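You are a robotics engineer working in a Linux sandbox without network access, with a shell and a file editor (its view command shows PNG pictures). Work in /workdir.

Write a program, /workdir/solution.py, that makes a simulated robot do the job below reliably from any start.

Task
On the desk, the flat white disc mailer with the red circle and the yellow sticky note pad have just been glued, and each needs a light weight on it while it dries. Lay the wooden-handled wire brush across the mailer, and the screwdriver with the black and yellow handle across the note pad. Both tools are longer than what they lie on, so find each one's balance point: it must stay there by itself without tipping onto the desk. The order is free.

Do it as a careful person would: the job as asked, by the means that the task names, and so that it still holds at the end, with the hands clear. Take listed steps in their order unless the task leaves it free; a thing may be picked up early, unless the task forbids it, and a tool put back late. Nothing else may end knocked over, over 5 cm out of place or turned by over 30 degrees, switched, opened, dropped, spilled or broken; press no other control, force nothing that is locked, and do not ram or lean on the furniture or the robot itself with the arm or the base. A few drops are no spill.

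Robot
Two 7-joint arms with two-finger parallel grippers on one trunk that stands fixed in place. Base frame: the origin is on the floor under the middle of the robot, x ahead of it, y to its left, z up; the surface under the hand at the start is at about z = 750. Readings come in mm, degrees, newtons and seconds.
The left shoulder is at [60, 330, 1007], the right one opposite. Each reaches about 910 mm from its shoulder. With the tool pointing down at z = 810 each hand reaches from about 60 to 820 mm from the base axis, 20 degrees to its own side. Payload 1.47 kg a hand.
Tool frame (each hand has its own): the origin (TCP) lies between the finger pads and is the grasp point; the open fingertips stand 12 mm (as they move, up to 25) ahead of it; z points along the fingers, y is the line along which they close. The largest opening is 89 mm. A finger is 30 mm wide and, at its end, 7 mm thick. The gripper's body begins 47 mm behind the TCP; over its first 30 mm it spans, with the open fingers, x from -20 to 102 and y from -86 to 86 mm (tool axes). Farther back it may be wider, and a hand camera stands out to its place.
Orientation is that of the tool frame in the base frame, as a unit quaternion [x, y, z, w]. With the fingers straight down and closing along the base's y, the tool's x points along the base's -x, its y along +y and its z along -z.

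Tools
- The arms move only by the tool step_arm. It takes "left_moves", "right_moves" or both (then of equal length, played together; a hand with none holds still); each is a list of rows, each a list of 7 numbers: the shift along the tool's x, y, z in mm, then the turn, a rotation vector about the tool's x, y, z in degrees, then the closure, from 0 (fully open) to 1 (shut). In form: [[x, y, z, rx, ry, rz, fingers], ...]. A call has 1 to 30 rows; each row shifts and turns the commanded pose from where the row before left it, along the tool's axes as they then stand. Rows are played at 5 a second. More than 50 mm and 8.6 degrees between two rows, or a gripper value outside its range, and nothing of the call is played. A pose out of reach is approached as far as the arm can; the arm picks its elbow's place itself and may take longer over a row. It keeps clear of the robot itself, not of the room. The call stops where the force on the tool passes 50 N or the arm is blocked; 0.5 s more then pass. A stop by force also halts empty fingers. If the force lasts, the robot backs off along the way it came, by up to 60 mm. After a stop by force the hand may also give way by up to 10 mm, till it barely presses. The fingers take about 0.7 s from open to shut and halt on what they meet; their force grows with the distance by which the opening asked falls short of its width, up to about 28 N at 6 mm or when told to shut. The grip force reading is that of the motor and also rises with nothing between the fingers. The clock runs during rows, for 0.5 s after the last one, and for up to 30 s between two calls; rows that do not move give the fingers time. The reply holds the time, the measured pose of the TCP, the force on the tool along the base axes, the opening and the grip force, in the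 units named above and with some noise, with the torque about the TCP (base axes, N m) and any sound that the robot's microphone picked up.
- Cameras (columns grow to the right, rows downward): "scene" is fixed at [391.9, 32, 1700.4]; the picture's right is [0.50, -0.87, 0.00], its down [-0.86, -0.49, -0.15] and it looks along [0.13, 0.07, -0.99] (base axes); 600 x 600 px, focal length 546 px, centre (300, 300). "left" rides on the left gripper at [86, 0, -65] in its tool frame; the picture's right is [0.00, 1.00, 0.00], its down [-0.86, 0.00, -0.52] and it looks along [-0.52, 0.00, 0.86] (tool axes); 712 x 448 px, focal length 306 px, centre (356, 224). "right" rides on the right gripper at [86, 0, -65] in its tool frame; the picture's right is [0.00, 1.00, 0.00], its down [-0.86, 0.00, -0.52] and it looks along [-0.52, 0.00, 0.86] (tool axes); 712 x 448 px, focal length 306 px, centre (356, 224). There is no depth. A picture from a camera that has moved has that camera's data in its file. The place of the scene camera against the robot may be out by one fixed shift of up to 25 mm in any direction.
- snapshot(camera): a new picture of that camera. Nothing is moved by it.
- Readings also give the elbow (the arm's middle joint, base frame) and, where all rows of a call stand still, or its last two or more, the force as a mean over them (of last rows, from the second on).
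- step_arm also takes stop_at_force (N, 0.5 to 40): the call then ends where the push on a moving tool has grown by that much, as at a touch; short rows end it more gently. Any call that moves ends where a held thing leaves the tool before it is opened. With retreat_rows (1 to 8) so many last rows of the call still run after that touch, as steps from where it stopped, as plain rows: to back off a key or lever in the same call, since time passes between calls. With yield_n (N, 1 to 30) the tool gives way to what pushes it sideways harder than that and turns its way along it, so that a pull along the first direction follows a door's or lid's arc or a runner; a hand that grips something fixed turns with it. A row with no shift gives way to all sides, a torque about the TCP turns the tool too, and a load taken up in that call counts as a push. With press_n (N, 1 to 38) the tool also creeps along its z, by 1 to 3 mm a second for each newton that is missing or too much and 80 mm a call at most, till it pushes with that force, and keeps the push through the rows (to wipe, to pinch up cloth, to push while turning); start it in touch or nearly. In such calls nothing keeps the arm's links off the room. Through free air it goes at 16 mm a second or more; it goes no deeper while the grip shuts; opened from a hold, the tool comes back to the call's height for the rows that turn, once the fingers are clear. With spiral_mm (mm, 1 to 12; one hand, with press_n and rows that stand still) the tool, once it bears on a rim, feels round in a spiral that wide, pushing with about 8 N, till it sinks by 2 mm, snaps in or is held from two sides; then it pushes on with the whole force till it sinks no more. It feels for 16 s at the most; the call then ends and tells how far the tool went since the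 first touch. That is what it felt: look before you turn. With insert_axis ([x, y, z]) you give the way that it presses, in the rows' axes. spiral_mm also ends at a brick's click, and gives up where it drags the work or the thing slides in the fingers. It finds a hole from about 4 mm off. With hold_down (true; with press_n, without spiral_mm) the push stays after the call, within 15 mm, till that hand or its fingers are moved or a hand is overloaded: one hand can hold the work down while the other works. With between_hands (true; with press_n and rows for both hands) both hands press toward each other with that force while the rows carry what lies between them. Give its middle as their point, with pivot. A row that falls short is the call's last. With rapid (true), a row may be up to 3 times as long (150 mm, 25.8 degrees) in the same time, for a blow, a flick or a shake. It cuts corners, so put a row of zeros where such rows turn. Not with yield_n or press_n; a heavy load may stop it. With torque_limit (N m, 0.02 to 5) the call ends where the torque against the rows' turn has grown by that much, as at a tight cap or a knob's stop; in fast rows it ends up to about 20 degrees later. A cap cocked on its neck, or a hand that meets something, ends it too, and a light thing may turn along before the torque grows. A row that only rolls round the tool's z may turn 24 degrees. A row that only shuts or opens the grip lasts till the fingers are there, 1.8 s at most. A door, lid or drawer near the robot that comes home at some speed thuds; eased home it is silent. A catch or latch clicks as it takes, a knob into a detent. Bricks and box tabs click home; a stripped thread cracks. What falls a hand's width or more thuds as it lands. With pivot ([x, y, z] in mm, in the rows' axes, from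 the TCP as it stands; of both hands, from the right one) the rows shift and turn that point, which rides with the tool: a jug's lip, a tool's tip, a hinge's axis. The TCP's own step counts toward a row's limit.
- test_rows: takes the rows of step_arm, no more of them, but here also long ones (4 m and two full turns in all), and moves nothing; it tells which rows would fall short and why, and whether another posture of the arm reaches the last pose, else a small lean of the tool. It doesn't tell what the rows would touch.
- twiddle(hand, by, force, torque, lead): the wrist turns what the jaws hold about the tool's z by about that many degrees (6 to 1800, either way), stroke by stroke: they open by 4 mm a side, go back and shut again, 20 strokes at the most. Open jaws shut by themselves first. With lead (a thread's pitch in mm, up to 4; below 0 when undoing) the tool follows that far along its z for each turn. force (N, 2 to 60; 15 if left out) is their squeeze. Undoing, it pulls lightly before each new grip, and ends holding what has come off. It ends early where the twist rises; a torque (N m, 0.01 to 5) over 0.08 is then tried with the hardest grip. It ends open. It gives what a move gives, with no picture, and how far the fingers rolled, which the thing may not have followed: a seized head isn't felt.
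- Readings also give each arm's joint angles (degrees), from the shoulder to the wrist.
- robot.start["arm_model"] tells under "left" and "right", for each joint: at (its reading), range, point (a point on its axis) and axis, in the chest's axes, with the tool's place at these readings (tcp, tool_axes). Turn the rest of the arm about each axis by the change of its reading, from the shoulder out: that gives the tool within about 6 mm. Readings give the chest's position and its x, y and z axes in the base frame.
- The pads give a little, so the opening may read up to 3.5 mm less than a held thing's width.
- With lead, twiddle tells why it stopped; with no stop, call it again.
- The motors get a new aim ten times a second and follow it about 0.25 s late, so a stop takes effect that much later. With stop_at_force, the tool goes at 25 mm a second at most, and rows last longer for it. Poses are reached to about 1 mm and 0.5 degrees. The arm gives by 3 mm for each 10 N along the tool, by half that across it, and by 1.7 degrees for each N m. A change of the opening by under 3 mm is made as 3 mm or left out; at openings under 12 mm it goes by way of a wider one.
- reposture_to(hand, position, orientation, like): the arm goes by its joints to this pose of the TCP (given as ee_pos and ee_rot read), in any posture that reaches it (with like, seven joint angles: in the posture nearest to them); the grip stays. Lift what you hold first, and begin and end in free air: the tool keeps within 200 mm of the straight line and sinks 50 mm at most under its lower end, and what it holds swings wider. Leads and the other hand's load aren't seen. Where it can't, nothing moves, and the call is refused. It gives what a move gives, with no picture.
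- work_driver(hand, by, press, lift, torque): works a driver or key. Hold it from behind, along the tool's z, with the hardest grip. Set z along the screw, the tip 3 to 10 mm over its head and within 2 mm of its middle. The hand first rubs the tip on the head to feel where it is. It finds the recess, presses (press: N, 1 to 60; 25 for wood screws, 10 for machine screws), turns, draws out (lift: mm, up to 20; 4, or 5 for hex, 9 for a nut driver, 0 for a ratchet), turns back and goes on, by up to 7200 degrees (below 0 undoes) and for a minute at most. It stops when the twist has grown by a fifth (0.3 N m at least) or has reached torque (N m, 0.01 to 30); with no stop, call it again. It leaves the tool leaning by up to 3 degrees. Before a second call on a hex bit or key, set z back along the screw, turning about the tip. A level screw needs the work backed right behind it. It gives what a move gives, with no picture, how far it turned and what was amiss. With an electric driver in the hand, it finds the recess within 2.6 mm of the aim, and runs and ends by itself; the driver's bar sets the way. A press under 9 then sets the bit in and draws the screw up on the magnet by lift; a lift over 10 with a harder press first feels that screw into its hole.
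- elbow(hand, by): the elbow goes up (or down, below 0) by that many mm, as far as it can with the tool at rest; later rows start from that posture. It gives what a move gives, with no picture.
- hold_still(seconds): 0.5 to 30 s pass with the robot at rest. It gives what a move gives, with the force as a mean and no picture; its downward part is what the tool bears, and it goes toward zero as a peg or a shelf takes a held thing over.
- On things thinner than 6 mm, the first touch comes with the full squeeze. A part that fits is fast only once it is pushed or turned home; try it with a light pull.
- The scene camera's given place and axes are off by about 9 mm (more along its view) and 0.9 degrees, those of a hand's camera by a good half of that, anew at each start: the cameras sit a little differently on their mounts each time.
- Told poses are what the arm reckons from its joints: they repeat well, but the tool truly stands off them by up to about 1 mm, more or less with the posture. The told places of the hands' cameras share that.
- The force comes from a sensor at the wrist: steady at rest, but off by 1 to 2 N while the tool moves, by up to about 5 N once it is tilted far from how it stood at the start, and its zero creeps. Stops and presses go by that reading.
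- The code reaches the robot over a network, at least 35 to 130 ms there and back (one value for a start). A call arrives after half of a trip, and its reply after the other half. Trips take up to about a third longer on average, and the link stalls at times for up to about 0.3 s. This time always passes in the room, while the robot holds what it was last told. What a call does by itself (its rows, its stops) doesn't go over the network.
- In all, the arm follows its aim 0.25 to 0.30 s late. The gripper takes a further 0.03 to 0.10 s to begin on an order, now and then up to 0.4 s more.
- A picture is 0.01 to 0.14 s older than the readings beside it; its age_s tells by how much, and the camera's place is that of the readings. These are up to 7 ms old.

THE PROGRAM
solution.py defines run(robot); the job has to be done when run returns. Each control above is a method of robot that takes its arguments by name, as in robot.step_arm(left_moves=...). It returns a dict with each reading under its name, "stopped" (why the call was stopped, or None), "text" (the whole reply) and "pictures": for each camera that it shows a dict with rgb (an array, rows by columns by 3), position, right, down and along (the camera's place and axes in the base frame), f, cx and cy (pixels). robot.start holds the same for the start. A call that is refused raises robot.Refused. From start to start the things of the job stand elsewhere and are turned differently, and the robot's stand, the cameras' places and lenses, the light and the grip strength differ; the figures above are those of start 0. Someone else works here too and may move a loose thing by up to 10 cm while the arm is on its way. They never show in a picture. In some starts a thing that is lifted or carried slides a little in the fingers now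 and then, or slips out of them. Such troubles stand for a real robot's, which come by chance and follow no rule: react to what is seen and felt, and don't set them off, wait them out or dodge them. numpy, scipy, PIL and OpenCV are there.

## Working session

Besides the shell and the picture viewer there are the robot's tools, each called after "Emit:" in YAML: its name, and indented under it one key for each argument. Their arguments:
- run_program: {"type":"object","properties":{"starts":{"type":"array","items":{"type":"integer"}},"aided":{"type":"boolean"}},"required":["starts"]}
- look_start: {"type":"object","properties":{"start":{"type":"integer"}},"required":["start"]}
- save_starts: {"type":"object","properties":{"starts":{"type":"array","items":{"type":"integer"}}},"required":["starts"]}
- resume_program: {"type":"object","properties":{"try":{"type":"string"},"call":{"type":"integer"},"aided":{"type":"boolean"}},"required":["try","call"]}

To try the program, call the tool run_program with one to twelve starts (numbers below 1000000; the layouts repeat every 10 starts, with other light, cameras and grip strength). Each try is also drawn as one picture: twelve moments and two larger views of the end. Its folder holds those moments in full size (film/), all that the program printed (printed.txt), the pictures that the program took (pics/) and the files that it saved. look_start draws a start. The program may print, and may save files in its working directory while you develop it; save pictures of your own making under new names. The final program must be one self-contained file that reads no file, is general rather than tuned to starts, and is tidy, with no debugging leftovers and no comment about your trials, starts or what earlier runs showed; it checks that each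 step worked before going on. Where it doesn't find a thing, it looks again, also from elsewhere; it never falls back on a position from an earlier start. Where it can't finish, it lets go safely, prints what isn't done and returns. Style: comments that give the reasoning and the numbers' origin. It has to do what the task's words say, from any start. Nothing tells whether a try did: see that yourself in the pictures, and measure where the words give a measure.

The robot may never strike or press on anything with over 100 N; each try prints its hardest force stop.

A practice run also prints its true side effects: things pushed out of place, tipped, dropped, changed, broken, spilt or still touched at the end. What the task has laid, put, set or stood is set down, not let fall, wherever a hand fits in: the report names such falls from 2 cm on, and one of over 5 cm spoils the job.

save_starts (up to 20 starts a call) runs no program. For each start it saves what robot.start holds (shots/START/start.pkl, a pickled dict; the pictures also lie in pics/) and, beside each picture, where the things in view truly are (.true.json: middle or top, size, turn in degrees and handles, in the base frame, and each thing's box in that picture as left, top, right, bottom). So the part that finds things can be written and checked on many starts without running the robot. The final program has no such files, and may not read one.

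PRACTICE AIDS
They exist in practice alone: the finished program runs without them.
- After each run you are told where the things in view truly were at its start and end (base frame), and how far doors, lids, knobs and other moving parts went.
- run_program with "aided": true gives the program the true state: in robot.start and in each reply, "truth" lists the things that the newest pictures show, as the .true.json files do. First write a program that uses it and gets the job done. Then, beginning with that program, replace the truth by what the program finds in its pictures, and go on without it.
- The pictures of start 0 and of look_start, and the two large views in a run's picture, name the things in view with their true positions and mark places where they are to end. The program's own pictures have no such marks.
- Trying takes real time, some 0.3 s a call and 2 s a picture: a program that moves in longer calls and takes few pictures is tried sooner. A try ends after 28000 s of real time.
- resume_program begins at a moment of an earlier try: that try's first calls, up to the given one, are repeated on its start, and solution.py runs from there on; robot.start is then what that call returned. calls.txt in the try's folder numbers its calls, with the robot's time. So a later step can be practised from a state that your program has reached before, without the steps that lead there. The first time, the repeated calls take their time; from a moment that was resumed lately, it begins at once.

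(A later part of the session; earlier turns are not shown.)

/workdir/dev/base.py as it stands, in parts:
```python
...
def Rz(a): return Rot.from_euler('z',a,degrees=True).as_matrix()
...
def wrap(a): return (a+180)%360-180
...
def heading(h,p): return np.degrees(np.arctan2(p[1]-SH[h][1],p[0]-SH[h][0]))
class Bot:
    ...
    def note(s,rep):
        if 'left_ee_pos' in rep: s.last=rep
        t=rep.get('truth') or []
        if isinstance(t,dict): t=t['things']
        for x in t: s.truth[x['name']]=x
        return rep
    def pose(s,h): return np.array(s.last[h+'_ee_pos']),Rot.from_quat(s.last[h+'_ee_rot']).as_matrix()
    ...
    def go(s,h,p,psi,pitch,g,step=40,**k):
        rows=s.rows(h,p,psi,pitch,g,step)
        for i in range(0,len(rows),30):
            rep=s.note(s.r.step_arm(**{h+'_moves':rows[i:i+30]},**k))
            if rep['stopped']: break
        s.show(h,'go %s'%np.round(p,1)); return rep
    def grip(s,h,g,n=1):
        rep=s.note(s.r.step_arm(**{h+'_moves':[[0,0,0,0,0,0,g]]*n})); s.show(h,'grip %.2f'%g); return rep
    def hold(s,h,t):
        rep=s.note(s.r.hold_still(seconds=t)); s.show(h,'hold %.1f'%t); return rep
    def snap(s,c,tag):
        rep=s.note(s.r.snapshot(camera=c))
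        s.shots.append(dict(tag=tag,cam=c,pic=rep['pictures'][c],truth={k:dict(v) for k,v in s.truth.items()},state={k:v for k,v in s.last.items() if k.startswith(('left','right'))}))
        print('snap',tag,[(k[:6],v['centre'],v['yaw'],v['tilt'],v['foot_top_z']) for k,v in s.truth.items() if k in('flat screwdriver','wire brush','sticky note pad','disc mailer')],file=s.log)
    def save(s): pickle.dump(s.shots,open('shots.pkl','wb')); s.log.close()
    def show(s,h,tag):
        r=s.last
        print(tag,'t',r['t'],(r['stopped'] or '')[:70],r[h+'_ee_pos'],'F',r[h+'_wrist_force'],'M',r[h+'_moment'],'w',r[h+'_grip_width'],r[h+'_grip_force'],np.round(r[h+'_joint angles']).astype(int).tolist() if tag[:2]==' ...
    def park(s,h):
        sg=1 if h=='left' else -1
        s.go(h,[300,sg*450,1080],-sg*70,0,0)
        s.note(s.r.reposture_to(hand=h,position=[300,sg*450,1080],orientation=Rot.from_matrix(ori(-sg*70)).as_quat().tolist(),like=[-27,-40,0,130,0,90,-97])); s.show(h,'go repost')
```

Emit:
run_program:
  starts: [3,7,8]
  aided: true

```text
start 3: the program ran to its end; ended at 132 s after 100 calls; force stops 0; side effects: none; picture: runs/003_start3/film.png
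truly, at the start (base frame, mm): flat screwdriver middle [387.0, 106.0, 765.0], turned 91.0 degrees; sticky note pad middle [351.0, -159.0, 753.0], turned -34.0 degrees; wire brush middle [629.0, 202.0, 770.0], turned 11.0 degrees; disc mailer middle [521.0, 54.0, 756.0], turned -174.0 degrees; remote control power key middle [614.0, 423.0, 976.0], slid to -0.0 (shut 0.0, open 3.0); remote control input key middle [651.0, 416.0, 976.0], slid to -0.0 (shut 0.0, open 3.0); remote control middle [685.0, 410.0, 963.0], turned 80.0 degrees; remote control louder key middle [685.0, 410.0, 976.0], slid to -0.0 (shut 0.0, open 3.0); audio mixer mic level knob middle [483.0, -130.0, 788.0], turned to 0.0 degrees (shut 0.0, open 270.0); audio mixer mic pan knob middle [508.0, -130.0, 791.0], turned to 135.0 degrees (shut 0.0, open 270.0); audio mixer guest level knob middle [483.0, -168.0, 788.0], turned to 0.0 degrees (shut 0.0, open 270.0); audio mixer guest pan knob middle [508.0, -168.0, 791.0], turned to 135.0 degrees (shut 0.0, open 270.0); audio mixer mic bass knob middle [533.0, -130.0, 794.0], turned to 135.0 degrees (shut 0.0, open 270.0); audio mixer guest bass knob middle [533.0, -168.0, 794.0], turned to 135.0 degrees (shut 0.0, open 270.0); audio mixer deck level knob middle [483.0, -206.0, 788.0], turned to 0.0 degrees (shut 0.0, open 270.0); audio mixer mic treble knob middle [559.0, -130.0, 797.0], turned to 135.0 degrees (shut 0.0, open 270.0)
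truly, at the end (base frame, mm): flat screwdriver middle [346.0, -113.0, 770.0], turned 103.0 degrees; sticky note pad middle [350.0, -162.0, 753.0], turned -35.0 degrees; wire brush middle [502.0, 50.0, 782.0], turned 11.0 degrees; disc mailer middle [521.0, 54.0, 756.0], turned -174.0 degrees; remote control power key middle [614.0, 423.0, 976.0], slid to -0.0 (shut 0.0, open 3.0); remote control input key middle [651.0, 416.0, 976.0], slid to -0.0 (shut 0.0, open 3.0); audio mixer main fader middle [509.0, -322.0, 792.0], slid to 30.0 (shut 0.0, open 60.0); remote control louder key middle [685.0, 410.0, 976.0], slid to -0.0 (shut 0.0, open 3.0); audio mixer computer level knob middle [483.0, -244.0, 788.0], turned to 135.0 degrees (shut 0.0, open 270.0); remote control middle [685.0, 410.0, 963.0], turned 80.0 degrees; audio mixer computer pan knob middle [508.0, -244.0, 791.0], turned to 135.0 degrees (shut 0.0, open 270.0); audio mixer phones knob middle [579.0, -322.0, 799.0], turned to 0.0 degrees (shut 0.0, open 270.0); audio mixer deck level knob middle [483.0, -206.0, 788.0], turned to 0.0 degrees (shut 0.0, open 270.0); audio mixer computer bass knob middle [533.0, -244.0, 794.0], turned to 135.0 degrees (shut 0.0, open 270.0); audio mixer deck pan knob middle [508.0, -206.0, 791.0], turned to 135.0 degrees (shut 0.0, open 270.0); audio mixer phantom key middle [582.0, -287.0, 796.0], slid to -0.0 (shut 0.0, open 3.0)
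truly, parts that move: remote control power key slides from 0 (shut) to 3 (open) mm: -0 at the start, -0 to -0 on the way, -0 at the end; remote control input key slides from 0 (shut) to 3 (open) mm: -0 at the start, -0 to -0 on the way, -0 at the end; remote control louder key slides from 0 (shut) to 3 (open) mm: -0 at the start, -0 to -0 on the way, -0 at the end; audio mixer mic level knob turns from 0 (shut) to 270 (open) degrees: 0 at the start, 0 to 0 on the way, 0 at the end; audio mixer mic pan knob turns from 0 (shut) to 270 (open) degrees: 135 at the start, 135 to 135 on the way, 135 at the end; audio mixer guest level knob turns from 0 (shut) to 270 (open) degrees: 0 at the start, 0 to 0 on the way, 0 at the end; audio mixer guest pan knob turns from 0 (shut) to 270 (open) degrees: 135 at the start, 135 to 135 on the way, 135 at the end; audio mixer mic bass knob turns from 0 (shut) to 270 (open) degrees: 135 at the start, 135 to 135 on the way, 135 at the end

start 7: the program ran to its end; ended at 130 s after 100 calls; force stops 0; side effects: none; picture: runs/003_start7/film.png
truly, at the start (base frame, mm): flat screwdriver middle [470.0, 30.0, 765.0], turned 90.0 degrees; sticky note pad middle [461.0, -188.0, 753.0], turned 143.0 degrees; wire brush middle [706.0, 94.0, 770.0], turned -9.0 degrees; disc mailer middle [622.0, -32.0, 756.0], turned 180.0 degrees; audio mixer guest level knob middle [583.0, -218.0, 788.0], turned to 0.0 degrees (shut 0.0, open 270.0); audio mixer deck level knob middle [583.0, -256.0, 788.0], turned to 0.0 degrees (shut 0.0, open 270.0); audio mixer mic level knob middle [583.0, -180.0, 788.0], turned to 0.0 degrees (shut 0.0, open 270.0); audio mixer computer level knob middle [583.0, -294.0, 788.0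], turned to 135.0 degrees (shut 0.0, open 270.0); audio mixer guest pan knob middle [608.0, -218.0, 791.0], turned to 135.0 degrees (shut 0.0, open 270.0); audio mixer deck pan knob middle [608.0, -256.0, 791.0], turned to 135.0 degrees (shut 0.0, open 270.0); audio mixer mic pan knob middle [608.0, -180.0, 791.0], turned to 135.0 degrees (shut 0.0, open 270.0); audio mixer computer pan knob middle [608.0, -294.0, 791.0], turned to 135.0 degrees (shut 0.0, open 270.0); audio mixer guest bass knob middle [633.0, -218.0, 794.0], turned to 135.0 degrees (shut 0.0, open 270.0); audio mixer deck bass knob middle [633.0, -256.0, 794.0], turned to 135.0 degrees (shut 0.0, open 270.0); audio mixer mic bass knob middle [633.0, -180.0, 794.0], turned to 135.0 degrees (shut 0.0, open 270.0); audio mixer computer bass knob middle [633.0, -294.0, 794.0], turned to 135.0 degrees (shut 0.0, open 270.0)
truly, at the end (base frame, mm): flat screwdriver middle [426.0, -155.0, 769.0], turned 113.0 degrees; sticky note pad middle [462.0, -187.0, 753.0], turned 142.0 degrees; wire brush middle [602.0, -29.0, 782.0], turned -9.0 degrees; disc mailer middle [622.0, -32.0, 756.0], turned 180.0 degrees; audio mixer main fader middle [609.0, -372.0, 792.0], slid to 30.0 (shut 0.0, open 60.0); audio mixer computer level knob middle [583.0, -294.0, 788.0], turned to 135.0 degrees (shut 0.0, open 270.0); audio mixer computer pan knob middle [608.0, -294.0, 791.0], turned to 135.0 degrees (shut 0.0, open 270.0); audio mixer deck level knob middle [583.0, -256.0, 788.0], turned to 0.0 degrees (shut 0.0, open 270.0)
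truly, parts that move: audio mixer guest level knob turns from 0 (shut) to 270 (open) degrees: 0 at the start, 0 to 0 on the way, 0 at the end; audio mixer deck level knob turns from 0 (shut) to 270 (open) degrees: 0 at the start, 0 to 0 on the way, 0 at the end; audio mixer mic level knob turns from 0 (shut) to 270 (open) degrees: 0 at the start, 0 to 0 on the way, 0 at the end; audio mixer computer level knob turns from 0 (shut) to 270 (open) degrees: 135 at the start, 135 to 135 on the way, 135 at the end; audio mixer guest pan knob turns from 0 (shut) to 270 (open) degrees: 135 at the start, 135 to 135 on the way, 135 at the end; audio mixer deck pan knob turns from 0 (shut) to 270 (open) degrees: 135 at the start, 135 to 135 on the way, 135 at the end; audio mixer mic pan knob turns from 0 (shut) to 270 (open) degrees: 135 at the start, 135 to 135 on the way, 135 at the end; audio mixer computer pan knob turns from 0 (shut) to 270 (open) degrees: 135 at the start, 135 to 135 on the way, 135 at the end

start 8: the program ran to its end; ended at 134 s after 100 calls; force stops 0; side effects: none; picture: runs/003_start8/film.png
truly, at the start (base frame, mm): flat screwdriver middle [405.0, -58.0, 765.0], turned -82.0 degrees; sticky note pad middle [387.0, -350.0, 753.0], turned 23.0 degrees; wire brush middle [616.0, 156.0, 770.0], turned 0.0 degrees; disc mailer middle [588.0, -15.0, 756.0], turned -158.0 degrees; audio mixer deck level knob middle [533.0, -256.0, 788.0], turned to 0.0 degrees (shut 0.0, open 270.0); audio mixer guest level knob middle [533.0, -218.0, 788.0], turned to 0.0 degrees (shut 0.0, open 270.0); audio mixer computer level knob middle [533.0, -294.0, 788.0], turned to 135.0 degrees (shut 0.0, open 270.0); audio mixer mic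 level knob middle [533.0, -180.0, 788.0], turned to 0.0 degrees (shut 0.0, open 270.0); audio mixer deck pan knob middle [558.0, -256.0, 791.0], turned to 135.0 degrees (shut 0.0, open 270.0); audio mixer guest pan knob middle [558.0, -218.0, 791.0], turned to 135.0 degrees (shut 0.0, open 270.0); audio mixer computer pan knob middle [558.0, -294.0, 791.0], turned to 135.0 degrees (shut 0.0, open 270.0); remote control power key middle [664.0, 373.0, 976.0], slid to -0.0 (shut 0.0, open 3.0); audio mixer mic pan knob middle [558.0, -180.0, 791.0], turned to 135.0 degrees (shut 0.0, open 270.0); audio mixer deck bass knob middle [583.0, -256.0, 794.0], turned to 135.0 degrees (shut 0.0, open 270.0); audio mixer guest bass knob middle [583.0, -218.0, 794.0], turned to 135.0 degrees (shut 0.0, open 270.0); audio mixer computer bass knob middle [583.0, -294.0, 794.0], turned to 135.0 degrees (shut 0.0, open 270.0)
truly, at the end (base frame, mm): flat screwdriver middle [356.0, -382.0, 772.0], turned -132.0 degrees; sticky note pad middle [388.0, -351.0, 753.0], turned 24.0 degrees; wire brush middle [569.0, -16.0, 782.0], turned 0.0 degrees; disc mailer middle [588.0, -15.0, 756.0], turned -158.0 degrees; audio mixer main fader middle [559.0, -372.0, 792.0], slid to 30.0 (shut 0.0, open 60.0); audio mixer computer level knob middle [533.0, -294.0, 788.0], turned to 135.0 degrees (shut 0.0, open 270.0); audio mixer computer pan knob middle [558.0, -294.0, 791.0], turned to 135.0 degrees (shut 0.0, open 270.0); audio mixer deck level knob middle [533.0, -256.0, 788.0], turned to 0.0 degrees (shut 0.0, open 270.0); audio mixer computer bass knob middle [583.0, -294.0, 794.0], turned to 135.0 degrees (shut 0.0, open 270.0); audio mixer deck pan knob middle [558.0, -256.0, 791.0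], turned to 135.0 degrees (shut 0.0, open 270.0); audio mixer guest level knob middle [533.0, -218.0, 788.0], turned to 0.0 degrees (shut 0.0, open 270.0); audio mixer phones knob middle [629.0, -372.0, 799.0], turned to 0.0 degrees (shut 0.0, open 270.0); audio mixer deck bass knob middle [583.0, -256.0, 794.0], turned to 135.0 degrees (shut 0.0, open 270.0); audio mixer computer treble knob middle [609.0, -294.0, 797.0], turned to 135.0 degrees (shut 0.0, open 270.0)
truly, parts that move: audio mixer deck level knob turns from 0 (shut) to 270 (open) degrees: 0 at the start, 0 to 0 on the way, 0 at the end; audio mixer guest level knob turns from 0 (shut) to 270 (open) degrees: 0 at the start, 0 to 0 on the way, 0 at the end; audio mixer computer level knob turns from 0 (shut) to 270 (open) degrees: 135 at the start, 135 to 135 on the way, 135 at the end; audio mixer mic level knob turns from 0 (shut) to 270 (open) degrees: 0 at the start, 0 to 0 on the way, 0 at the end; audio mixer deck pan knob turns from 0 (shut) to 270 (open) degrees: 135 at the start, 135 to 135 on the way, 135 at the end; audio mixer guest pan knob turns from 0 (shut) to 270 (open) degrees: 135 at the start, 135 to 135 on the way, 135 at the end; audio mixer computer pan knob turns from 0 (shut) to 270 (open) degrees: 135 at the start, 135 to 135 on the way, 135 at the end; remote control power key slides from 0 (shut) to 3 (open) mm: -0 at the start, -0 to -0 on the way, -0 at the end
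```

```bash
cd /workdir; ls runs/003_start7; grep -v '^snap' runs/003_start7/log.txt | sed -n '2,31p;43,60p' | cut -c1-175; cat > dev/sheet.py <<'EOF'
import pickle,sys,numpy as np,cv2
from PIL import Image
def sheet(ims,path,cols=3,w=520):
    ims=[cv2.resize(i,(w,int(w*i.shape[0]/i.shape[1])),interpolation=cv2.INTER_AREA if i.shape[1]>w else cv2.INTER_CUBIC) for i in ims]
    H=max(i.shape[0] for i in ims); ims=[np.pad(i,((0,H-i.shape[0]),(0,0),(0,0))) for i in ims]
    while len(ims)%cols: ims.append(0*ims[0])
    Image.fromarray(np.vstack([np.hstack(ims[i:i+cols]) for i in range(0,len(ims),cols)])).save(path)
EOF
python3 - <<'EOF'
import sys; sys.path.insert(0,'/workdir/dev')
from sheet import *
for n in (3,7,8):
    S=pickle.load(open(f'/workdir/runs/003_start{n}/shots.pkl','rb'))
    for s in S[5:15]:
        t=s['truth']['flat screwdriver']; print(n,s['tag'][:6],t['centre'],t['yaw'],t['tilt'],t['foot_top_z'],t['handles'],s['state']['right_ee_pos'],s['state']['right_grip_width'])
S=pickle.load(open(f'/workdir/runs/003_start7/shots.pkl','rb'))
sheet([s['pic']['rgb'] for i,s in enumerate(S) if i in (0,1,3,4,6,8,9,13,14,15,19,26)],'/tmp/a.png')
EOF
```

```text
calls.txt
film
film.png
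log.txt
pics
printed.txt
shots.pkl
solution.py
go [ 300  450 1080] t 4.2  [299.5, 449.7, 1081.1] F [0.2, 0.4, 0.1] M [-0.06, 0.03, -0.01] w 88.8 0.1 [4, -44, -19, 132, -13, 91, -80]
go repost t 5.6  [300.1, 450.0, 1079.9] F [-0.2, 0.2, -0.3] M [-0.04, -0.04, 0.01] w 88.8 0.0 [-24, -41, -1, 133, -1, 88, -95]
go [ 397.8 -237.5 1080. ] t 6.9  [397.4, -237.1, 1080.7] F [0.0, 0.0, 0.0] M [-0.01, -0.01, -0.01] w 88.8 0.0 [71, -36, -40, 121, -22, 88, -122]
go [ 300 -450 1080] t 9.9  [299.6, -450.3, 1079.6] F [-0.1, 0.1, 0.3] M [-0.03, -0.01, -0.01] w 88.8 0.0 [28, -54, -32, 132, -25, 96, -65]
go repost t 11.8  [300.3, -449.5, 1080.1] F [-0.2, 0.2, 0.3] M [-0.02, -0.02, -0.01] w 88.8 0.0 [-24, -41, -1, 133, -1, 88, -95]
go [ 350.  -15. 1050.] t 15.5  [350.6, -15.9, 1050.2] F [0.0, 0.0, 0.3] M [0.0, 0.0, 0.0] w 88.8 0.1 [-14, -18, 53, 114, 15, 78, -56]
go [470. -15. 899.] t 18.1  [470.2, -14.5, 900.2] F [-0.6, 0.6, -0.6] M [-0.04, -0.09, -0.04] w 88.8 0.0 [-16, 11, 50, 124, 13, 39, -67]
go [470. -15. 829.] t 19.4  [470.3, -14.9, 828.7] F [0.0, 0.2, 0.6] M [-0.02, 0.0, -0.01] w 66.8 0.1 [4, 24, 36, 116, -19, 46, -39]
go [470. -15. 779.] t 22.1  [469.2, -15.4, 778.4] F [-0.2, 0.0, 0.2] M [0.0, -0.03, -0.01] w 66.8 0.0 [7, 29, 32, 117, -24, 40, -36]
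go [470. -15. 814.] t 23.6  [469.9, -14.7, 814.0] F [0.0, 0.1, 0.1] M [-0.02, 0.0, -0.01] w 66.8 0.1 [4, 25, 35, 117, -20, 44, -38]
hold 1.0 t 25.1  [469.9, -14.6, 814.1] F [0.0, 0.1, 0.2] M [-0.02, 0.01, -0.02] w 66.8 0.1 
hold 1.0 t 26.8  [469.9, -14.6, 814.1] F [-0.1, 0.1, 0.1] M [-0.02, -0.01, -0.02] w 66.8 0.1 
go [470. -15. 779.] t 28.8  [469.9, -15.2, 779.1] F [-0.1, 0.0, 0.3] M [0.0, -0.02, 0.0] w 66.8 0.0 [7, 29, 32, 117, -24, 40, -36]
hold 1.0 t 30.3  [469.9, -15.3, 779.3] F [0.0, 0.0, 0.3] M [0.0, -0.01, 0.0] w 66.8 0.1 
hold 1.0 t 31.9  [469.9, -15.3, 779.3] F [0.0, 0.0, 0.3] M [0.0, -0.01, 0.0] w 66.8 0.1 
grip 1.00 t 33.1  [470.0, -15.4, 779.3] F [0.1, -0.1, 0.3] M [-0.01, -0.03, -0.01] w 33.2 27.7 
go [470. -15. 814.] t 34.6  [470.1, -14.6, 813.5] F [-0.1, 0.0, -0.8] M [-0.03, 0.0, 0.0] w 33.2 27.7 [3, 26, 36, 116, -21, 45, -38]
hold 1.0 t 36.1  [470.0, -14.5, 814.3] F [0.1, 0.1, -0.7] M [-0.04, 0.01, -0.01] w 33.2 27.5 
hold 1.0 t 37.7  [470.0, -14.6, 814.2] F [0.0, 0.2, -0.7] M [-0.05, 0.0, -0.01] w 33.2 27.7 
go [470. -15. 789.] t 39.6  [470.1, -15.4, 788.7] F [0.1, 0.4, -0.7] M [-0.08, 0.01, 0.0] w 33.2 27.6 [5, 28, 34, 117, -24, 41, -36]
hold 1.0 t 41.2  [470.1, -15.5, 788.7] F [0.0, 0.1, -0.7] M [-0.04, 0.0, 0.0] w 33.2 27.5 
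hold 1.0 t 42.7  [470.1, -15.5, 788.7] F [-0.1, 0.2, -0.7] M [-0.05, -0.01, 0.0] w 33.2 27.7 
go [470. -15. 814.] t 43.9  [469.7, -15.2, 814.2] F [0.1, 0.1, -0.7] M [-0.05, 0.01, -0.01] w 33.2 27.7 [3, 26, 36, 116, -21, 45, -38]
go [ 465.1 -108.3  814. ] t 45.7  [465.8, -108.2, 813.8] F [0.1, -0.1, -0.6] M [-0.03, 0.02, -0.01] w 33.2 27.6 [-10, 16, 39, 129, -16, 40, -58]
go [ 461. -188.  814.] t 47.2  [460.1, -187.9, 814.1] F [-0.3, -0.1, -0.9] M [-0.01, -0.03, -0.01] w 33.2 28.2 [-19, 8, 38, 138, -8, 36, -72]
go [ 461. -188.  791.] t 48.5  [461.9, -187.8, 792.1] F [-1.7, -1.0, 4.5] M [0.09, 0.06, 0.07] w 33.2 27.3 [-18, 12, 36, 138, -13, 33, -69]
go [ 461. -188.  781.] t 49.8 stopped in row 3 (right hand): the force on the tool changed by as muc [461.4, -187.8, 790.5] F [-0.2, -0.1, -0.6] M [-0.01, -0.03, 0.0] w 33.2 2
hold 1.0 t 51.4  [461.7, -187.8, 790.8] F [-0.2, -0.1, -0.7] M [-0.01, -0.03, -0.01] w 33.2 27.8 
grip 0.55 t 52.4  [461.6, -187.8, 790.7] F [-0.1, -0.2, 0.0] M [0.0, -0.01, 0.0] w 40.0 0.2 
grip 0.25 t 53.4  [461.6, -187.8, 790.7] F [-0.1, 0.0, 0.1] M [-0.01, -0.01, 0.0] w 66.8 0.0 
go [725.8  90.9 792. ] t 80.2  [725.7, 91.7, 791.7] F [0.2, -0.1, -0.4] M [-0.01, 0.01, -0.01] w 66.8 0.1 [-126, -63, 128, 76, 54, 50, -15]
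go [725.8  90.9 827. ] t 81.7  [725.6, 91.3, 826.5] F [0.4, -0.5, -0.7] M [0.08, 0.03, 0.01] w 66.8 0.1 [-126, -59, 127, 76, 51, 53, -13]
hold 1.0 t 83.2  [725.8, 91.0, 826.9] F [0.0, -0.3, -0.5] M [0.02, -0.04, -0.01] w 66.8 0.1 
hold 1.0 t 84.8  [725.8, 91.0, 826.9] F [0.0, -0.3, -0.5] M [0.02, -0.03, 0.0] w 66.8 0.1 
go [725.8  90.9 792. ] t 86.8  [725.1, 91.3, 791.8] F [0.5, -0.4, -0.8] M [0.03, 0.03, 0.0] w 66.8 0.0 [-126, -62, 129, 77, 54, 49, -15]
hold 1.0 t 88.3  [725.2, 91.0, 792.4] F [0.4, -0.5, -0.7] M [0.05, 0.03, 0.0] w 66.8 0.0 
hold 1.0 t 89.9  [725.2, 91.0, 792.4] F [0.5, -0.5, -0.6] M [0.04, 0.04, 0.0] w 66.8 0.1 
grip 1.00 t 91.1  [725.2, 91.0, 792.3] F [0.2, -0.5, -0.7] M [0.04, 0.0, 0.01] w 30.0 27.6 
go [725.8  90.9 827. ] t 92.6  [725.8, 90.5, 827.2] F [0.0, -0.1, -1.7] M [0.0, -0.01, -0.02] w 30.0 27.9 [-126, -60, 127, 76, 52, 53, -14]
hold 1.0 t 94.2  [726.2, 90.7, 827.0] F [0.4, -0.1, -1.6] M [-0.01, 0.05, -0.01] w 30.0 28.0 
hold 1.0 t 95.7  [726.2, 90.7, 827.0] F [0.4, 0.0, -1.6] M [-0.01, 0.06, -0.01] w 30.0 27.7 
go [725.8  90.9 802. ] t 97.6  [726.4, 91.0, 801.7] F [0.0, -0.3, -1.4] M [0.04, 0.01, 0.01] w 30.0 27.8 [-126, -62, 128, 76, 54, 51, -14]
hold 1.0 t 99.1  [726.4, 91.0, 802.0] F [0.1, -0.4, -1.4] M [0.04, 0.02, 0.01] w 30.0 27.5 
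hold 1.0 t 100.7  [726.4, 91.1, 802.0] F [0.0, -0.3, -1.4] M [0.03, 0.0, 0.0] w 30.0 28.2 
go [725.8  90.9 827. ] t 101.9  [724.9, 90.4, 827.4] F [0.1, -0.1, -1.3] M [0.0, 0.02, -0.01] w 30.0 27.7 [-126, -60, 126, 76, 52, 54, -14]
go [673.4  28.9 827. ] t 103.7  [673.7, 29.2, 826.4] F [0.3, 0.1, -1.8] M [-0.05, 0.02, -0.02] w 30.0 28.2 [-115, -56, 126, 84, 51, 50, -8]
go [622. -32. 827.] t 105.4  [622.7, -31.4, 827.1] F [0.2, -0.1, -1.5] M [0.01, 0.02, 0.0] w 30.0 27.9 [-104, -56, 123, 88, 50, 49, -1]
go [622. -32. 810.] t 106.4  [621.7, -32.6, 809.5] F [0.5, -0.1, -1.2] M [-0.01, 0.07, 0.0] w 30.0 27.5 [-105, -57, 125, 88, 51, 48, -2]
3 at fla [387.0, 106.0, 765.0] 91.0 0 [750.0, 781.0] [[388.0, 46.0, 765.0]] [387.3, 61.1, 778.9] 66.9
3 shut f [387.0, 106.0, 765.0] 91.0 0 [750.0, 781.0] [[388.0, 46.0, 765.0]] [388.2, 60.5, 778.6] 33.2
3 held f [387.0, 107.0, 801.0] 91.0 0 [785.0, 816.0] [[388.0, 46.0, 800.0]] [387.6, 61.1, 814.1] 33.2
3 before [355.0, -36.0, 800.0] 101.0 1 [784.0, 817.0] [[367.0, -95.0, 800.0]] [364.1, -80.3, 814.2] 33.2
3 over s [342.0, -114.0, 801.0] 101.0 1 [784.0, 818.0] [[353.0, -174.0, 801.0]] [351.1, -158.9, 814.9] 33.2
3 down s [341.0, -114.0, 773.0] 103.0 6 [746.0, 800.0] [[354.0, -173.0, 779.0]] [351.2, -158.1, 792.6] 33.2
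3 open s [346.0, -113.0, 770.0] 103.0 25 [740.0, 801.0] [[359.0, -172.0, 775.0]] [351.3, -158.2, 791.6] 66.4
3 up sti [346.0, -113.0, 770.0] 103.0 25 [740.0, 801.0] [[359.0, -172.0, 775.0]] [351.0, -159.0, 839.3] 66.4
3 check  [346.0, -113.0, 770.0] 103.0 25 [740.0, 801.0] [[359.0, -172.0, 775.0]] [351.1, -159.2, 898.6] 88.9
3 side s [346.0, -113.0, 770.0] 103.0 25 [740.0, 801.0] [[359.0, -172.0, 775.0]] [380.4, -152.6, 844.5] 88.9
7 at fla [470.0, 30.0, 765.0] 90.0 0 [750.0, 781.0] [[470.0, -30.0, 765.0]] [469.2, -15.4, 778.4] 66.8
7 shut f [470.0, 30.0, 765.0] 90.0 1 [749.0, 782.0] [[469.0, -30.0, 765.0]] [470.0, -15.4, 779.3] 33.2
7 held f [470.0, 31.0, 800.0] 90.0 1 [784.0, 817.0] [[470.0, -30.0, 800.0]] [470.0, -14.6, 814.2] 33.2
7 before [460.0, -63.0, 799.0] 97.0 1 [783.0, 816.0] [[468.0, -123.0, 800.0]] [465.8, -108.2, 813.8] 33.2
7 over s [454.0, -143.0, 800.0] 98.0 1 [783.0, 817.0] [[463.0, -203.0, 800.0]] [460.1, -187.9, 814.1] 33.2
7 down s [457.0, -144.0, 783.0] 96.0 7 [755.0, 811.0] [[464.0, -203.0, 776.0]] [461.7, -187.8, 790.8] 33.2
7 open s [426.0, -155.0, 769.0] 113.0 79 [743.0, 794.0] [[451.0, -210.0, 772.0]] [461.6, -187.8, 790.7] 66.8
7 up sti [426.0, -155.0, 769.0] 113.0 79 [743.0, 794.0] [[451.0, -210.0, 772.0]] [460.2, -187.9, 839.5] 66.8
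7 check  [426.0, -155.0, 769.0] 113.0 79 [743.0, 794.0] [[451.0, -210.0, 772.0]] [461.8, -187.8, 898.9] 88.8
7 side s [426.0, -155.0, 769.0] 113.0 79 [743.0, 794.0] [[451.0, -210.0, 772.0]] [490.6, -184.3, 844.5] 88.8
8 at fla [405.0, -58.0, 765.0] -82.0 0 [750.0, 781.0] [[397.0, 2.0, 765.0]] [398.4, -13.0, 779.9] 66.9
8 shut f [405.0, -58.0, 765.0] -82.0 0 [750.0, 781.0] [[397.0, 2.0, 765.0]] [399.1, -13.8, 779.1] 33.7
8 held f [404.0, -58.0, 800.0] -83.0 0 [785.0, 816.0] [[396.0, 2.0, 800.0]] [398.5, -13.6, 813.9] 33.7
8 before [373.0, -311.0, 800.0] -112.0 0 [784.0, 816.0] [[396.0, -256.0, 800.0]] [390.2, -270.1, 814.1] 33.7
8 over s [369.0, -392.0, 800.0] -113.0 0 [784.0, 815.0] [[392.0, -336.0, 799.0]] [386.4, -350.6, 813.7] 33.7
8 down s [370.0, -390.0, 780.0] -113.0 2 [760.0, 800.0] [[393.0, -334.0, 777.0]] [387.3, -349.1, 791.1] 33.2
8 open s [356.0, -382.0, 772.0] -132.0 29 [749.0, 794.0] [[396.0, -337.0, 772.0]] [387.2, -349.0, 791.1] 66.4
8 up sti [356.0, -382.0, 772.0] -132.0 29 [749.0, 794.0] [[396.0, -337.0, 772.0]] [386.3, -349.7, 838.9] 66.4
8 check  [356.0, -382.0, 772.0] -132.0 29 [749.0, 794.0] [[396.0, -337.0, 772.0]] [387.7, -350.2, 899.3] 88.9
8 side s [356.0, -382.0, 772.0] -132.0 29 [749.0, 794.0] [[396.0, -337.0, 772.0]] [415.2, -362.0, 844.5] 88.9
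```

View /tmp/a.png

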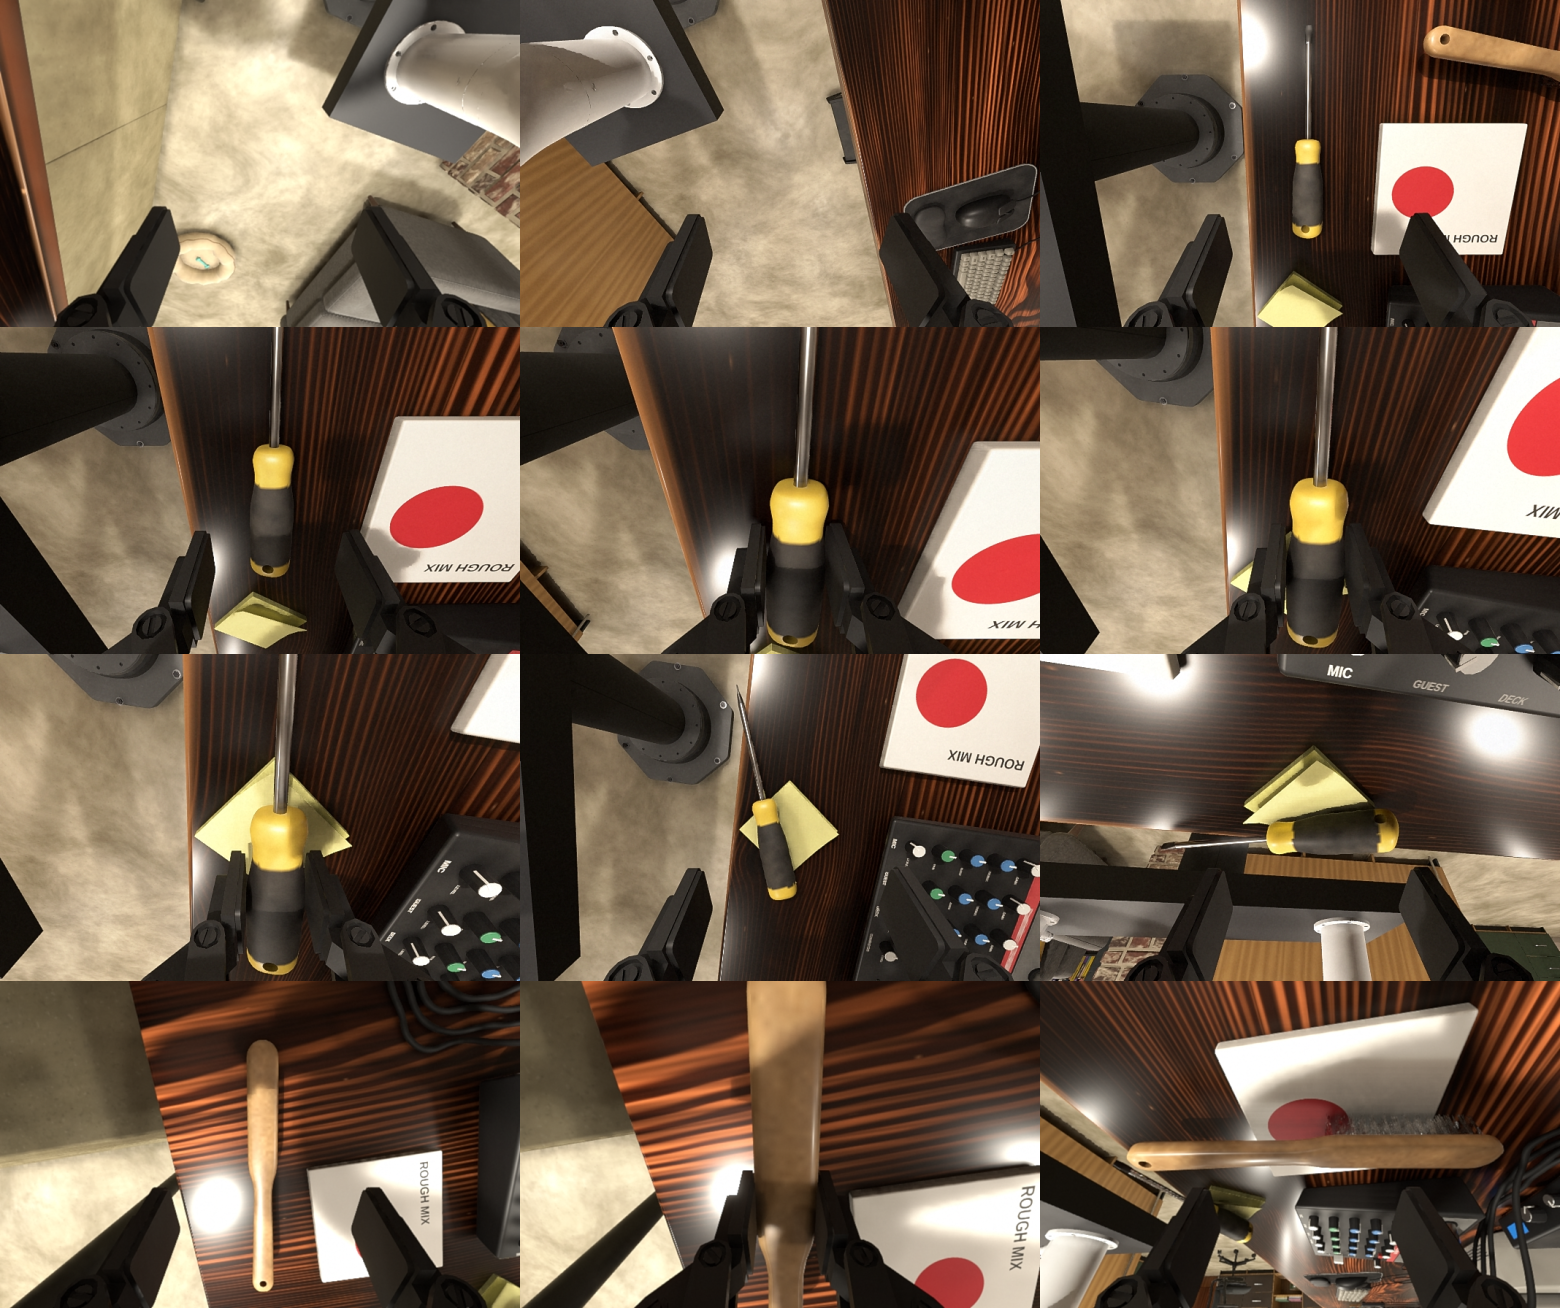

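```bash
cd /workdir; cat >> dev/sheet.py <<'EOF'
def proj(p,X):
    d=np.asarray(X,float)-p['position']; z=d@p['along']
    return np.stack([p['cx']+p['f']*(d@p['right'])/z,p['cy']+p['f']*(d@p['down'])/z],-1)
def crop(p,X,mm,out=400):
    c=proj(p,X); r=mm*p['f']/((np.array(X)-p['position'])@p['along']); k=out/(2*r)
    M=np.array([[k,0,out/2-k*c[0]],[0,k,out/2-k*c[1]]])
    return cv2.warpAffine(p['rgb'],M,(out,out),flags=cv2.INTER_CUBIC),M
EOF
python3 - <<'EOF'
import sys; sys.path.insert(0,'/workdir/dev')
from sheet import *
ims=[]
for n in (3,7,8):
    S=pickle.load(open(f'/workdir/runs/003_start{n}/shots.pkl','rb'))
    for i in ((2,3,13,14) if n!=8 else (2,8,13,14)):
        s=S[i]; t=s['truth']['sticky note pad']; im,M=crop(s['pic'],t['centre'],70)
        a=np.radians(t['yaw']); c=np.array(t['centre'])
        q=proj(s['pic'],c+55*np.array([np.cos(a),np.sin(a),0])); q=M@[*q,1]
        cv2.circle(im,tuple(int(x) for x in q),4,(0,255,255),-1); ims.append(im)
print([k for k in S[-1]['truth'] if 'knob' not in k])
print([v for k,v in S[-1]['truth'].items() if 'size' in v and k not in('wire brush','flat screwdriver')])
sheet(ims,'/tmp/a.png',4,380)
EOF
```

```text
['flat screwdriver', 'sticky note pad', 'wire brush', 'disc mailer', 'remote control power key', 'audio mixer main fader', 'remote control', 'mixer mic plug', 'mixer lead']
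[{'name': 'sticky note pad', 'centre': [388.0, -351.0, 753.0], 'size': [76.0, 76.0, 6.0], 'yaw': 24.0, 'tilt': 0, 'foot_top_z': [750.0, 756.0]}, {'name': 'disc mailer', 'centre': [588.0, -15.0, 756.0], 'size': [150.0, 150.0, 12.0], 'yaw': -158.0, 'tilt': 0, 'foot_top_z': [750.0, 762.0]}, {'name': 'remote control', 'centre': [735.0, 360.0, 963.0], 'size': [45.0, 190.0, 17.0], 'yaw': 80.0, 'tilt': 0, 'foot_top_z': [955.0, 972.0]}, {'name': 'mixer mic plug', 'centre': [684.0, -180.0, 832.0], 'size': [18.0, 23.0, 67.0], 'yaw': -90.0, 'tilt': 0, 'foot_top_z': [798.0, 865.0]}]
```

View /tmp/a.png

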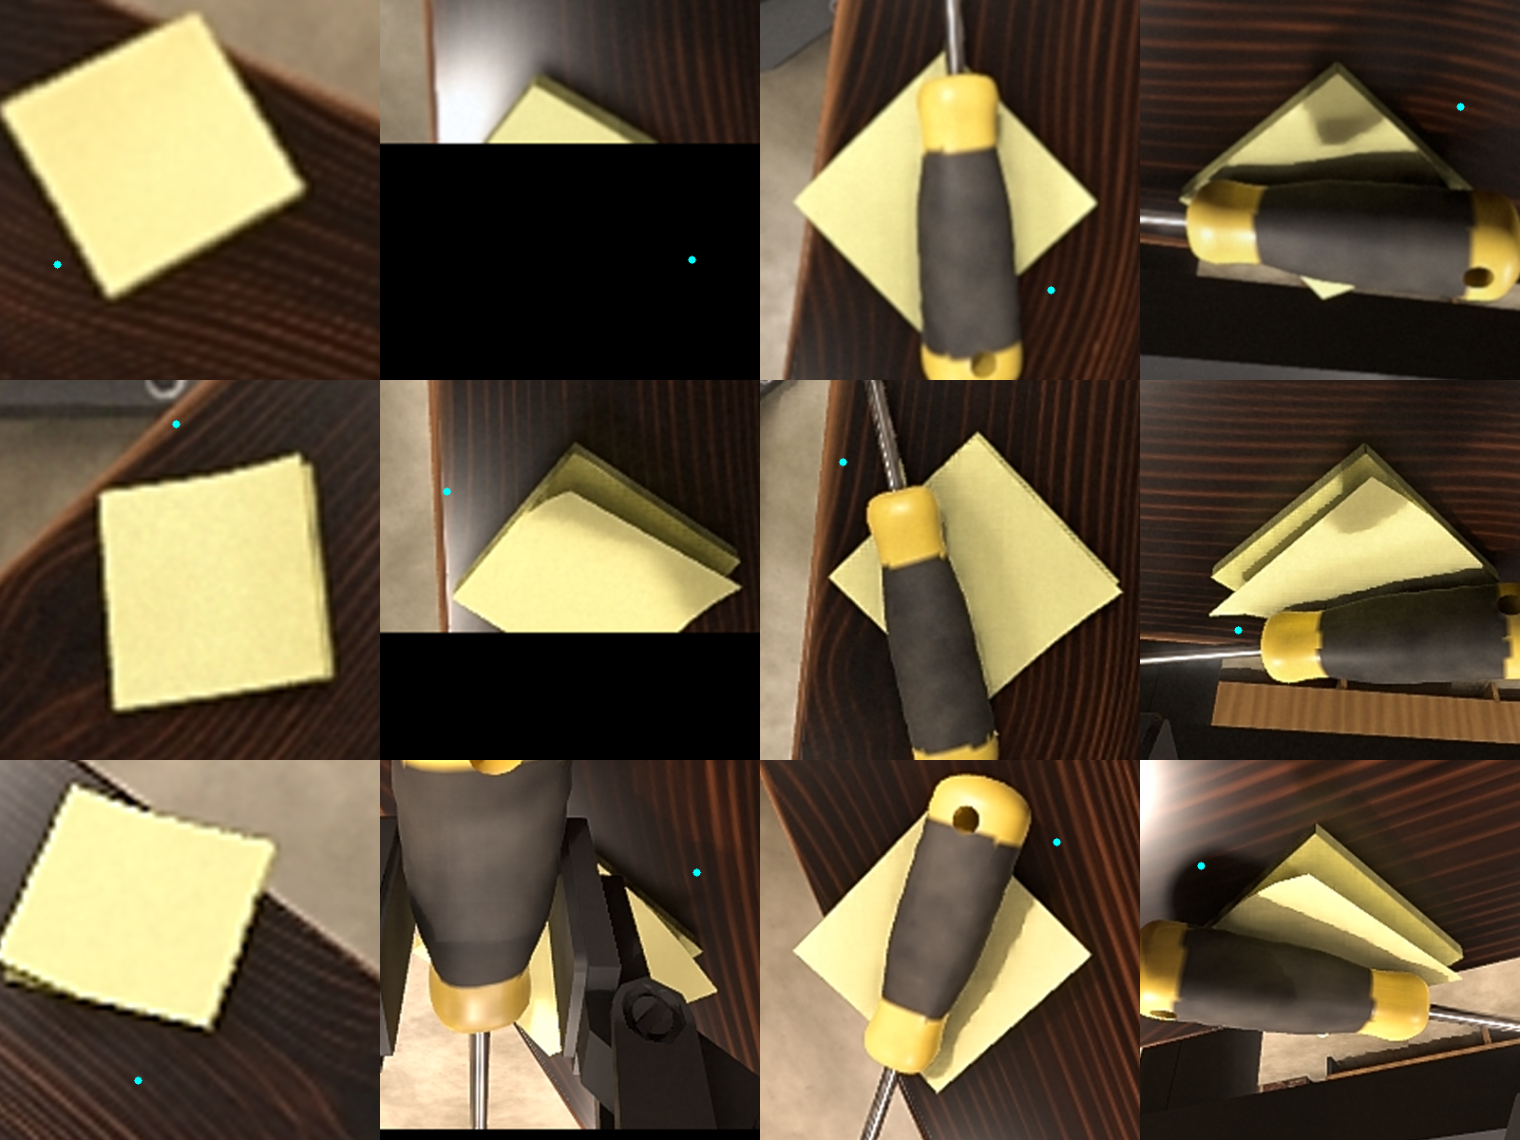

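```bash
cd /workdir
cat dev/base.py > solution.py; cat >> solution.py <<'EOF'
def run(robot):
    b=Bot(robot)
    try: job(b)
    finally: b.save()
def job(b):
    T=b.truth; h='right'
    def out(*a): print('##',*a,file=b.log)
    p,R=b.pose('left'); b.go('left',[p[0],p[1],1080],200,0,0); b.park('left')
    p,R=b.pose(h); b.go(h,[p[0],p[1],1060],60,0,0); b.snap(h,'x')
    m=dict(T['sticky note pad']); c=np.array(m['centre'],float)
    psi=m['yaw'] if abs(wrap(m['yaw']-heading(h,c)))<130 else m['yaw']+180
    b.go(h,[c[0],c[1],880],psi,0,0); b.snap(h,'pad')
    r=b.note(b.r.elbow(hand=h,by=200)); b.show(h,'go elbow')
    m=dict(T['sticky note pad']); c=np.array(m['centre'],float); U=Rz(m['yaw'])
    for pit,d,z in ((-25,20,815),(0,0,830),(20,0,830)):
        b.go(h,[*(c+d*Rz(psi)[:,0])[:2],z],psi,pit,0); b.snap(h,'padside')
    for y in (28,14,7,0,-7,-14,-21,-28,-35):
        q=c+y*U[:,1]
        b.go(h,[q[0],q[1],802],psi,0,1)
        b.go(h,[q[0],q[1],778],psi,0,1,step=.8,stop_at_force=1); r=b.hold(h,.5)
        out('probe',y,r[h+'_ee_pos'],r[h+'_wrist_force'])
        b.go(h,[q[0],q[1],802],psi,0,1)
    b.go(h,[c[0],c[1],880],psi,0,0); b.snap('scene','x')
    sg=-45
    for s0,y0 in ((-35,12),(-25,12),(-45,12),(-35,4),(-35,20),(-15,12),(-55,12),(-35,-4),(-5,12),(-65,12)):
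        t=dict(T['flat screwdriver']); u=Rz(t['yaw'])[:,0]; g=np.array(t['handles'][0])+(60+sg)*u; zg=g[2]+14
        ps=t['yaw']
        b.go(h,[g[0],g[1],840],ps,0,.4); b.go(h,[g[0],g[1],zg],ps,0,.4,stop_at_force=5); b.go(h,[g[0],g[1],zg],ps,0,.4); r0=b.hold(h,1)
        b.grip(h,1); b.go(h,[g[0],g[1],815],ps,0,1,step=5); r1=b.hold(h,1); b.snap(h,'held')
        out('weigh',np.round(np.subtract(r1[h+'_wrist_force'],r0[h+'_wrist_force']),2),np.round(Rz(ps).T@np.subtract(r1[h+'_moment'],r0[h+'_moment']),3),r1[h+'_grip_width'])
        m=dict(T['sticky note pad']); c=np.array(m['centre'],float); U=Rz(m['yaw'])
        ps=m['yaw']; q=c+y0*U[:,1]+(sg-s0)*Rz(ps)[:,0]
        b.go(h,[q[0],q[1],815],ps,0,1,step=20); b.snap(h,'over'); b.go(h,[q[0],q[1],794],ps,0,1,step=10)
        r=b.go(h,[q[0],q[1],781],ps,0,1,step=.6,stop_at_force=1.2); r=b.hold(h,.5)
        b.grip(h,.57); b.grip(h,.45); b.go(h,[q[0],q[1],830],ps,0,.45,step=10); b.go(h,[q[0],q[1],870],ps,15,0); b.hold(h,2); b.snap(h,'placed')
        t=T['flat screwdriver']; m=T['sticky note pad']
        out('placed',s0,y0,'z',r[h+'_ee_pos'][2],r[h+'_wrist_force'],'->',np.round(Rz(m['yaw']).T@np.subtract(t['centre'],m['centre']),1),t['centre'][2],t['handles'][0][2],wrap(t['yaw']-m['yaw']),'tilt',t['tilt'],t['foot_top_z'])
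EOF
```

```text
(no output)
```

Emit:
run_program:
  starts: [7]
  aided: true

```text
start 7: the program ran to its end; ended at 346 s after 242 calls; force stops 0; side effects: flat screwdriver on the floor; picture: runs/004_start7/film.png
truly, at the start (base frame, mm): flat screwdriver middle [470.0, 30.0, 765.0], turned 90.0 degrees; sticky note pad middle [461.0, -188.0, 753.0], turned 143.0 degrees; wire brush middle [706.0, 94.0, 770.0], turned -9.0 degrees; disc mailer middle [622.0, -32.0, 756.0], turned 180.0 degrees; audio mixer guest level knob middle [583.0, -218.0, 788.0], turned to 0.0 degrees (shut 0.0, open 270.0); audio mixer deck level knob middle [583.0, -256.0, 788.0], turned to 0.0 degrees (shut 0.0, open 270.0); audio mixer mic level knob middle [583.0, -180.0, 788.0], turned to 0.0 degrees (shut 0.0, open 270.0); audio mixer computer level knob middle [583.0, -294.0, 788.0], turned to 135.0 degrees (shut 0.0, open 270.0); audio mixer guest pan knob middle [608.0, -218.0, 791.0], turned to 135.0 degrees (shut 0.0, open 270.0); audio mixer deck pan knob middle [608.0, -256.0, 791.0], turned to 135.0 degrees (shut 0.0, open 270.0); audio mixer mic pan knob middle [608.0, -180.0, 791.0], turned to 135.0 degrees (shut 0.0, open 270.0); audio mixer computer pan knob middle [608.0, -294.0, 791.0], turned to 135.0 degrees (shut 0.0, open 270.0); audio mixer guest bass knob middle [633.0, -218.0, 794.0], turned to 135.0 degrees (shut 0.0, open 270.0); audio mixer deck bass knob middle [633.0, -256.0, 794.0], turned to 135.0 degrees (shut 0.0, open 270.0); audio mixer mic bass knob middle [633.0, -180.0, 794.0], turned to 135.0 degrees (shut 0.0, open 270.0); audio mixer computer bass knob middle [633.0, -294.0, 794.0], turned to 135.0 degrees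 (shut 0.0, open 270.0)
truly, at the end (base frame, mm): flat screwdriver middle [468.0, -195.0, 15.0], turned -154.0 degrees; sticky note pad middle [462.0, -182.0, 753.0], turned 145.0 degrees; wire brush middle [706.0, 94.0, 770.0], turned -9.0 degrees; disc mailer middle [622.0, -32.0, 756.0], turned 180.0 degrees; audio mixer mic level knob middle [583.0, -180.0, 788.0], turned to 0.0 degrees (shut 0.0, open 270.0); audio mixer guest level knob middle [583.0, -218.0, 788.0], turned to 0.0 degrees (shut 0.0, open 270.0); audio mixer deck level knob middle [583.0, -256.0, 788.0], turned to 0.0 degrees (shut 0.0, open 270.0); audio mixer mic pan knob middle [608.0, -180.0, 791.0], turned to 135.0 degrees (shut 0.0, open 270.0); audio mixer guest pan knob middle [608.0, -218.0, 791.0], turned to 135.0 degrees (shut 0.0, open 270.0); audio mixer computer level knob middle [583.0, -294.0, 788.0], turned to 135.0 degrees (shut 0.0, open 270.0); audio mixer deck pan knob middle [608.0, -256.0, 791.0], turned to 135.0 degrees (shut 0.0, open 270.0); audio mixer mic bass knob middle [633.0, -180.0, 794.0], turned to 135.0 degrees (shut 0.0, open 270.0); audio mixer guest bass knob middle [633.0, -218.0, 794.0], turned to 135.0 degrees (shut 0.0, open 270.0); audio mixer computer pan knob middle [608.0, -294.0, 791.0], turned to 135.0 degrees (shut 0.0, open 270.0); audio mixer deck bass knob middle [633.0, -256.0, 794.0], turned to 135.0 degrees (shut 0.0, open 270.0); audio mixer mic treble knob middle [659.0, -180.0, 797.0], turned to 135.0 degrees (shut 0.0, open 270.0)
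truly, parts that move: audio mixer guest level knob turns from 0 (shut) to 270 (open) degrees: 0 at the start, 0 to 0 on the way, 0 at the end; audio mixer deck level knob turns from 0 (shut) to 270 (open) degrees: 0 at the start, 0 to 0 on the way, 0 at the end; audio mixer mic level knob turns from 0 (shut) to 270 (open) degrees: 0 at the start, 0 to 0 on the way, 0 at the end; audio mixer computer level knob turns from 0 (shut) to 270 (open) degrees: 135 at the start, 135 to 135 on the way, 135 at the end; audio mixer guest pan knob turns from 0 (shut) to 270 (open) degrees: 135 at the start, 135 to 135 on the way, 135 at the end; audio mixer deck pan knob turns from 0 (shut) to 270 (open) degrees: 135 at the start, 135 to 135 on the way, 135 at the end; audio mixer mic pan knob turns from 0 (shut) to 270 (open) degrees: 135 at the start, 135 to 135 on the way, 135 at the end; audio mixer computer pan knob turns from 0 (shut) to 270 (open) degrees: 135 at the start, 135 to 135 on the way, 135 at the end
```

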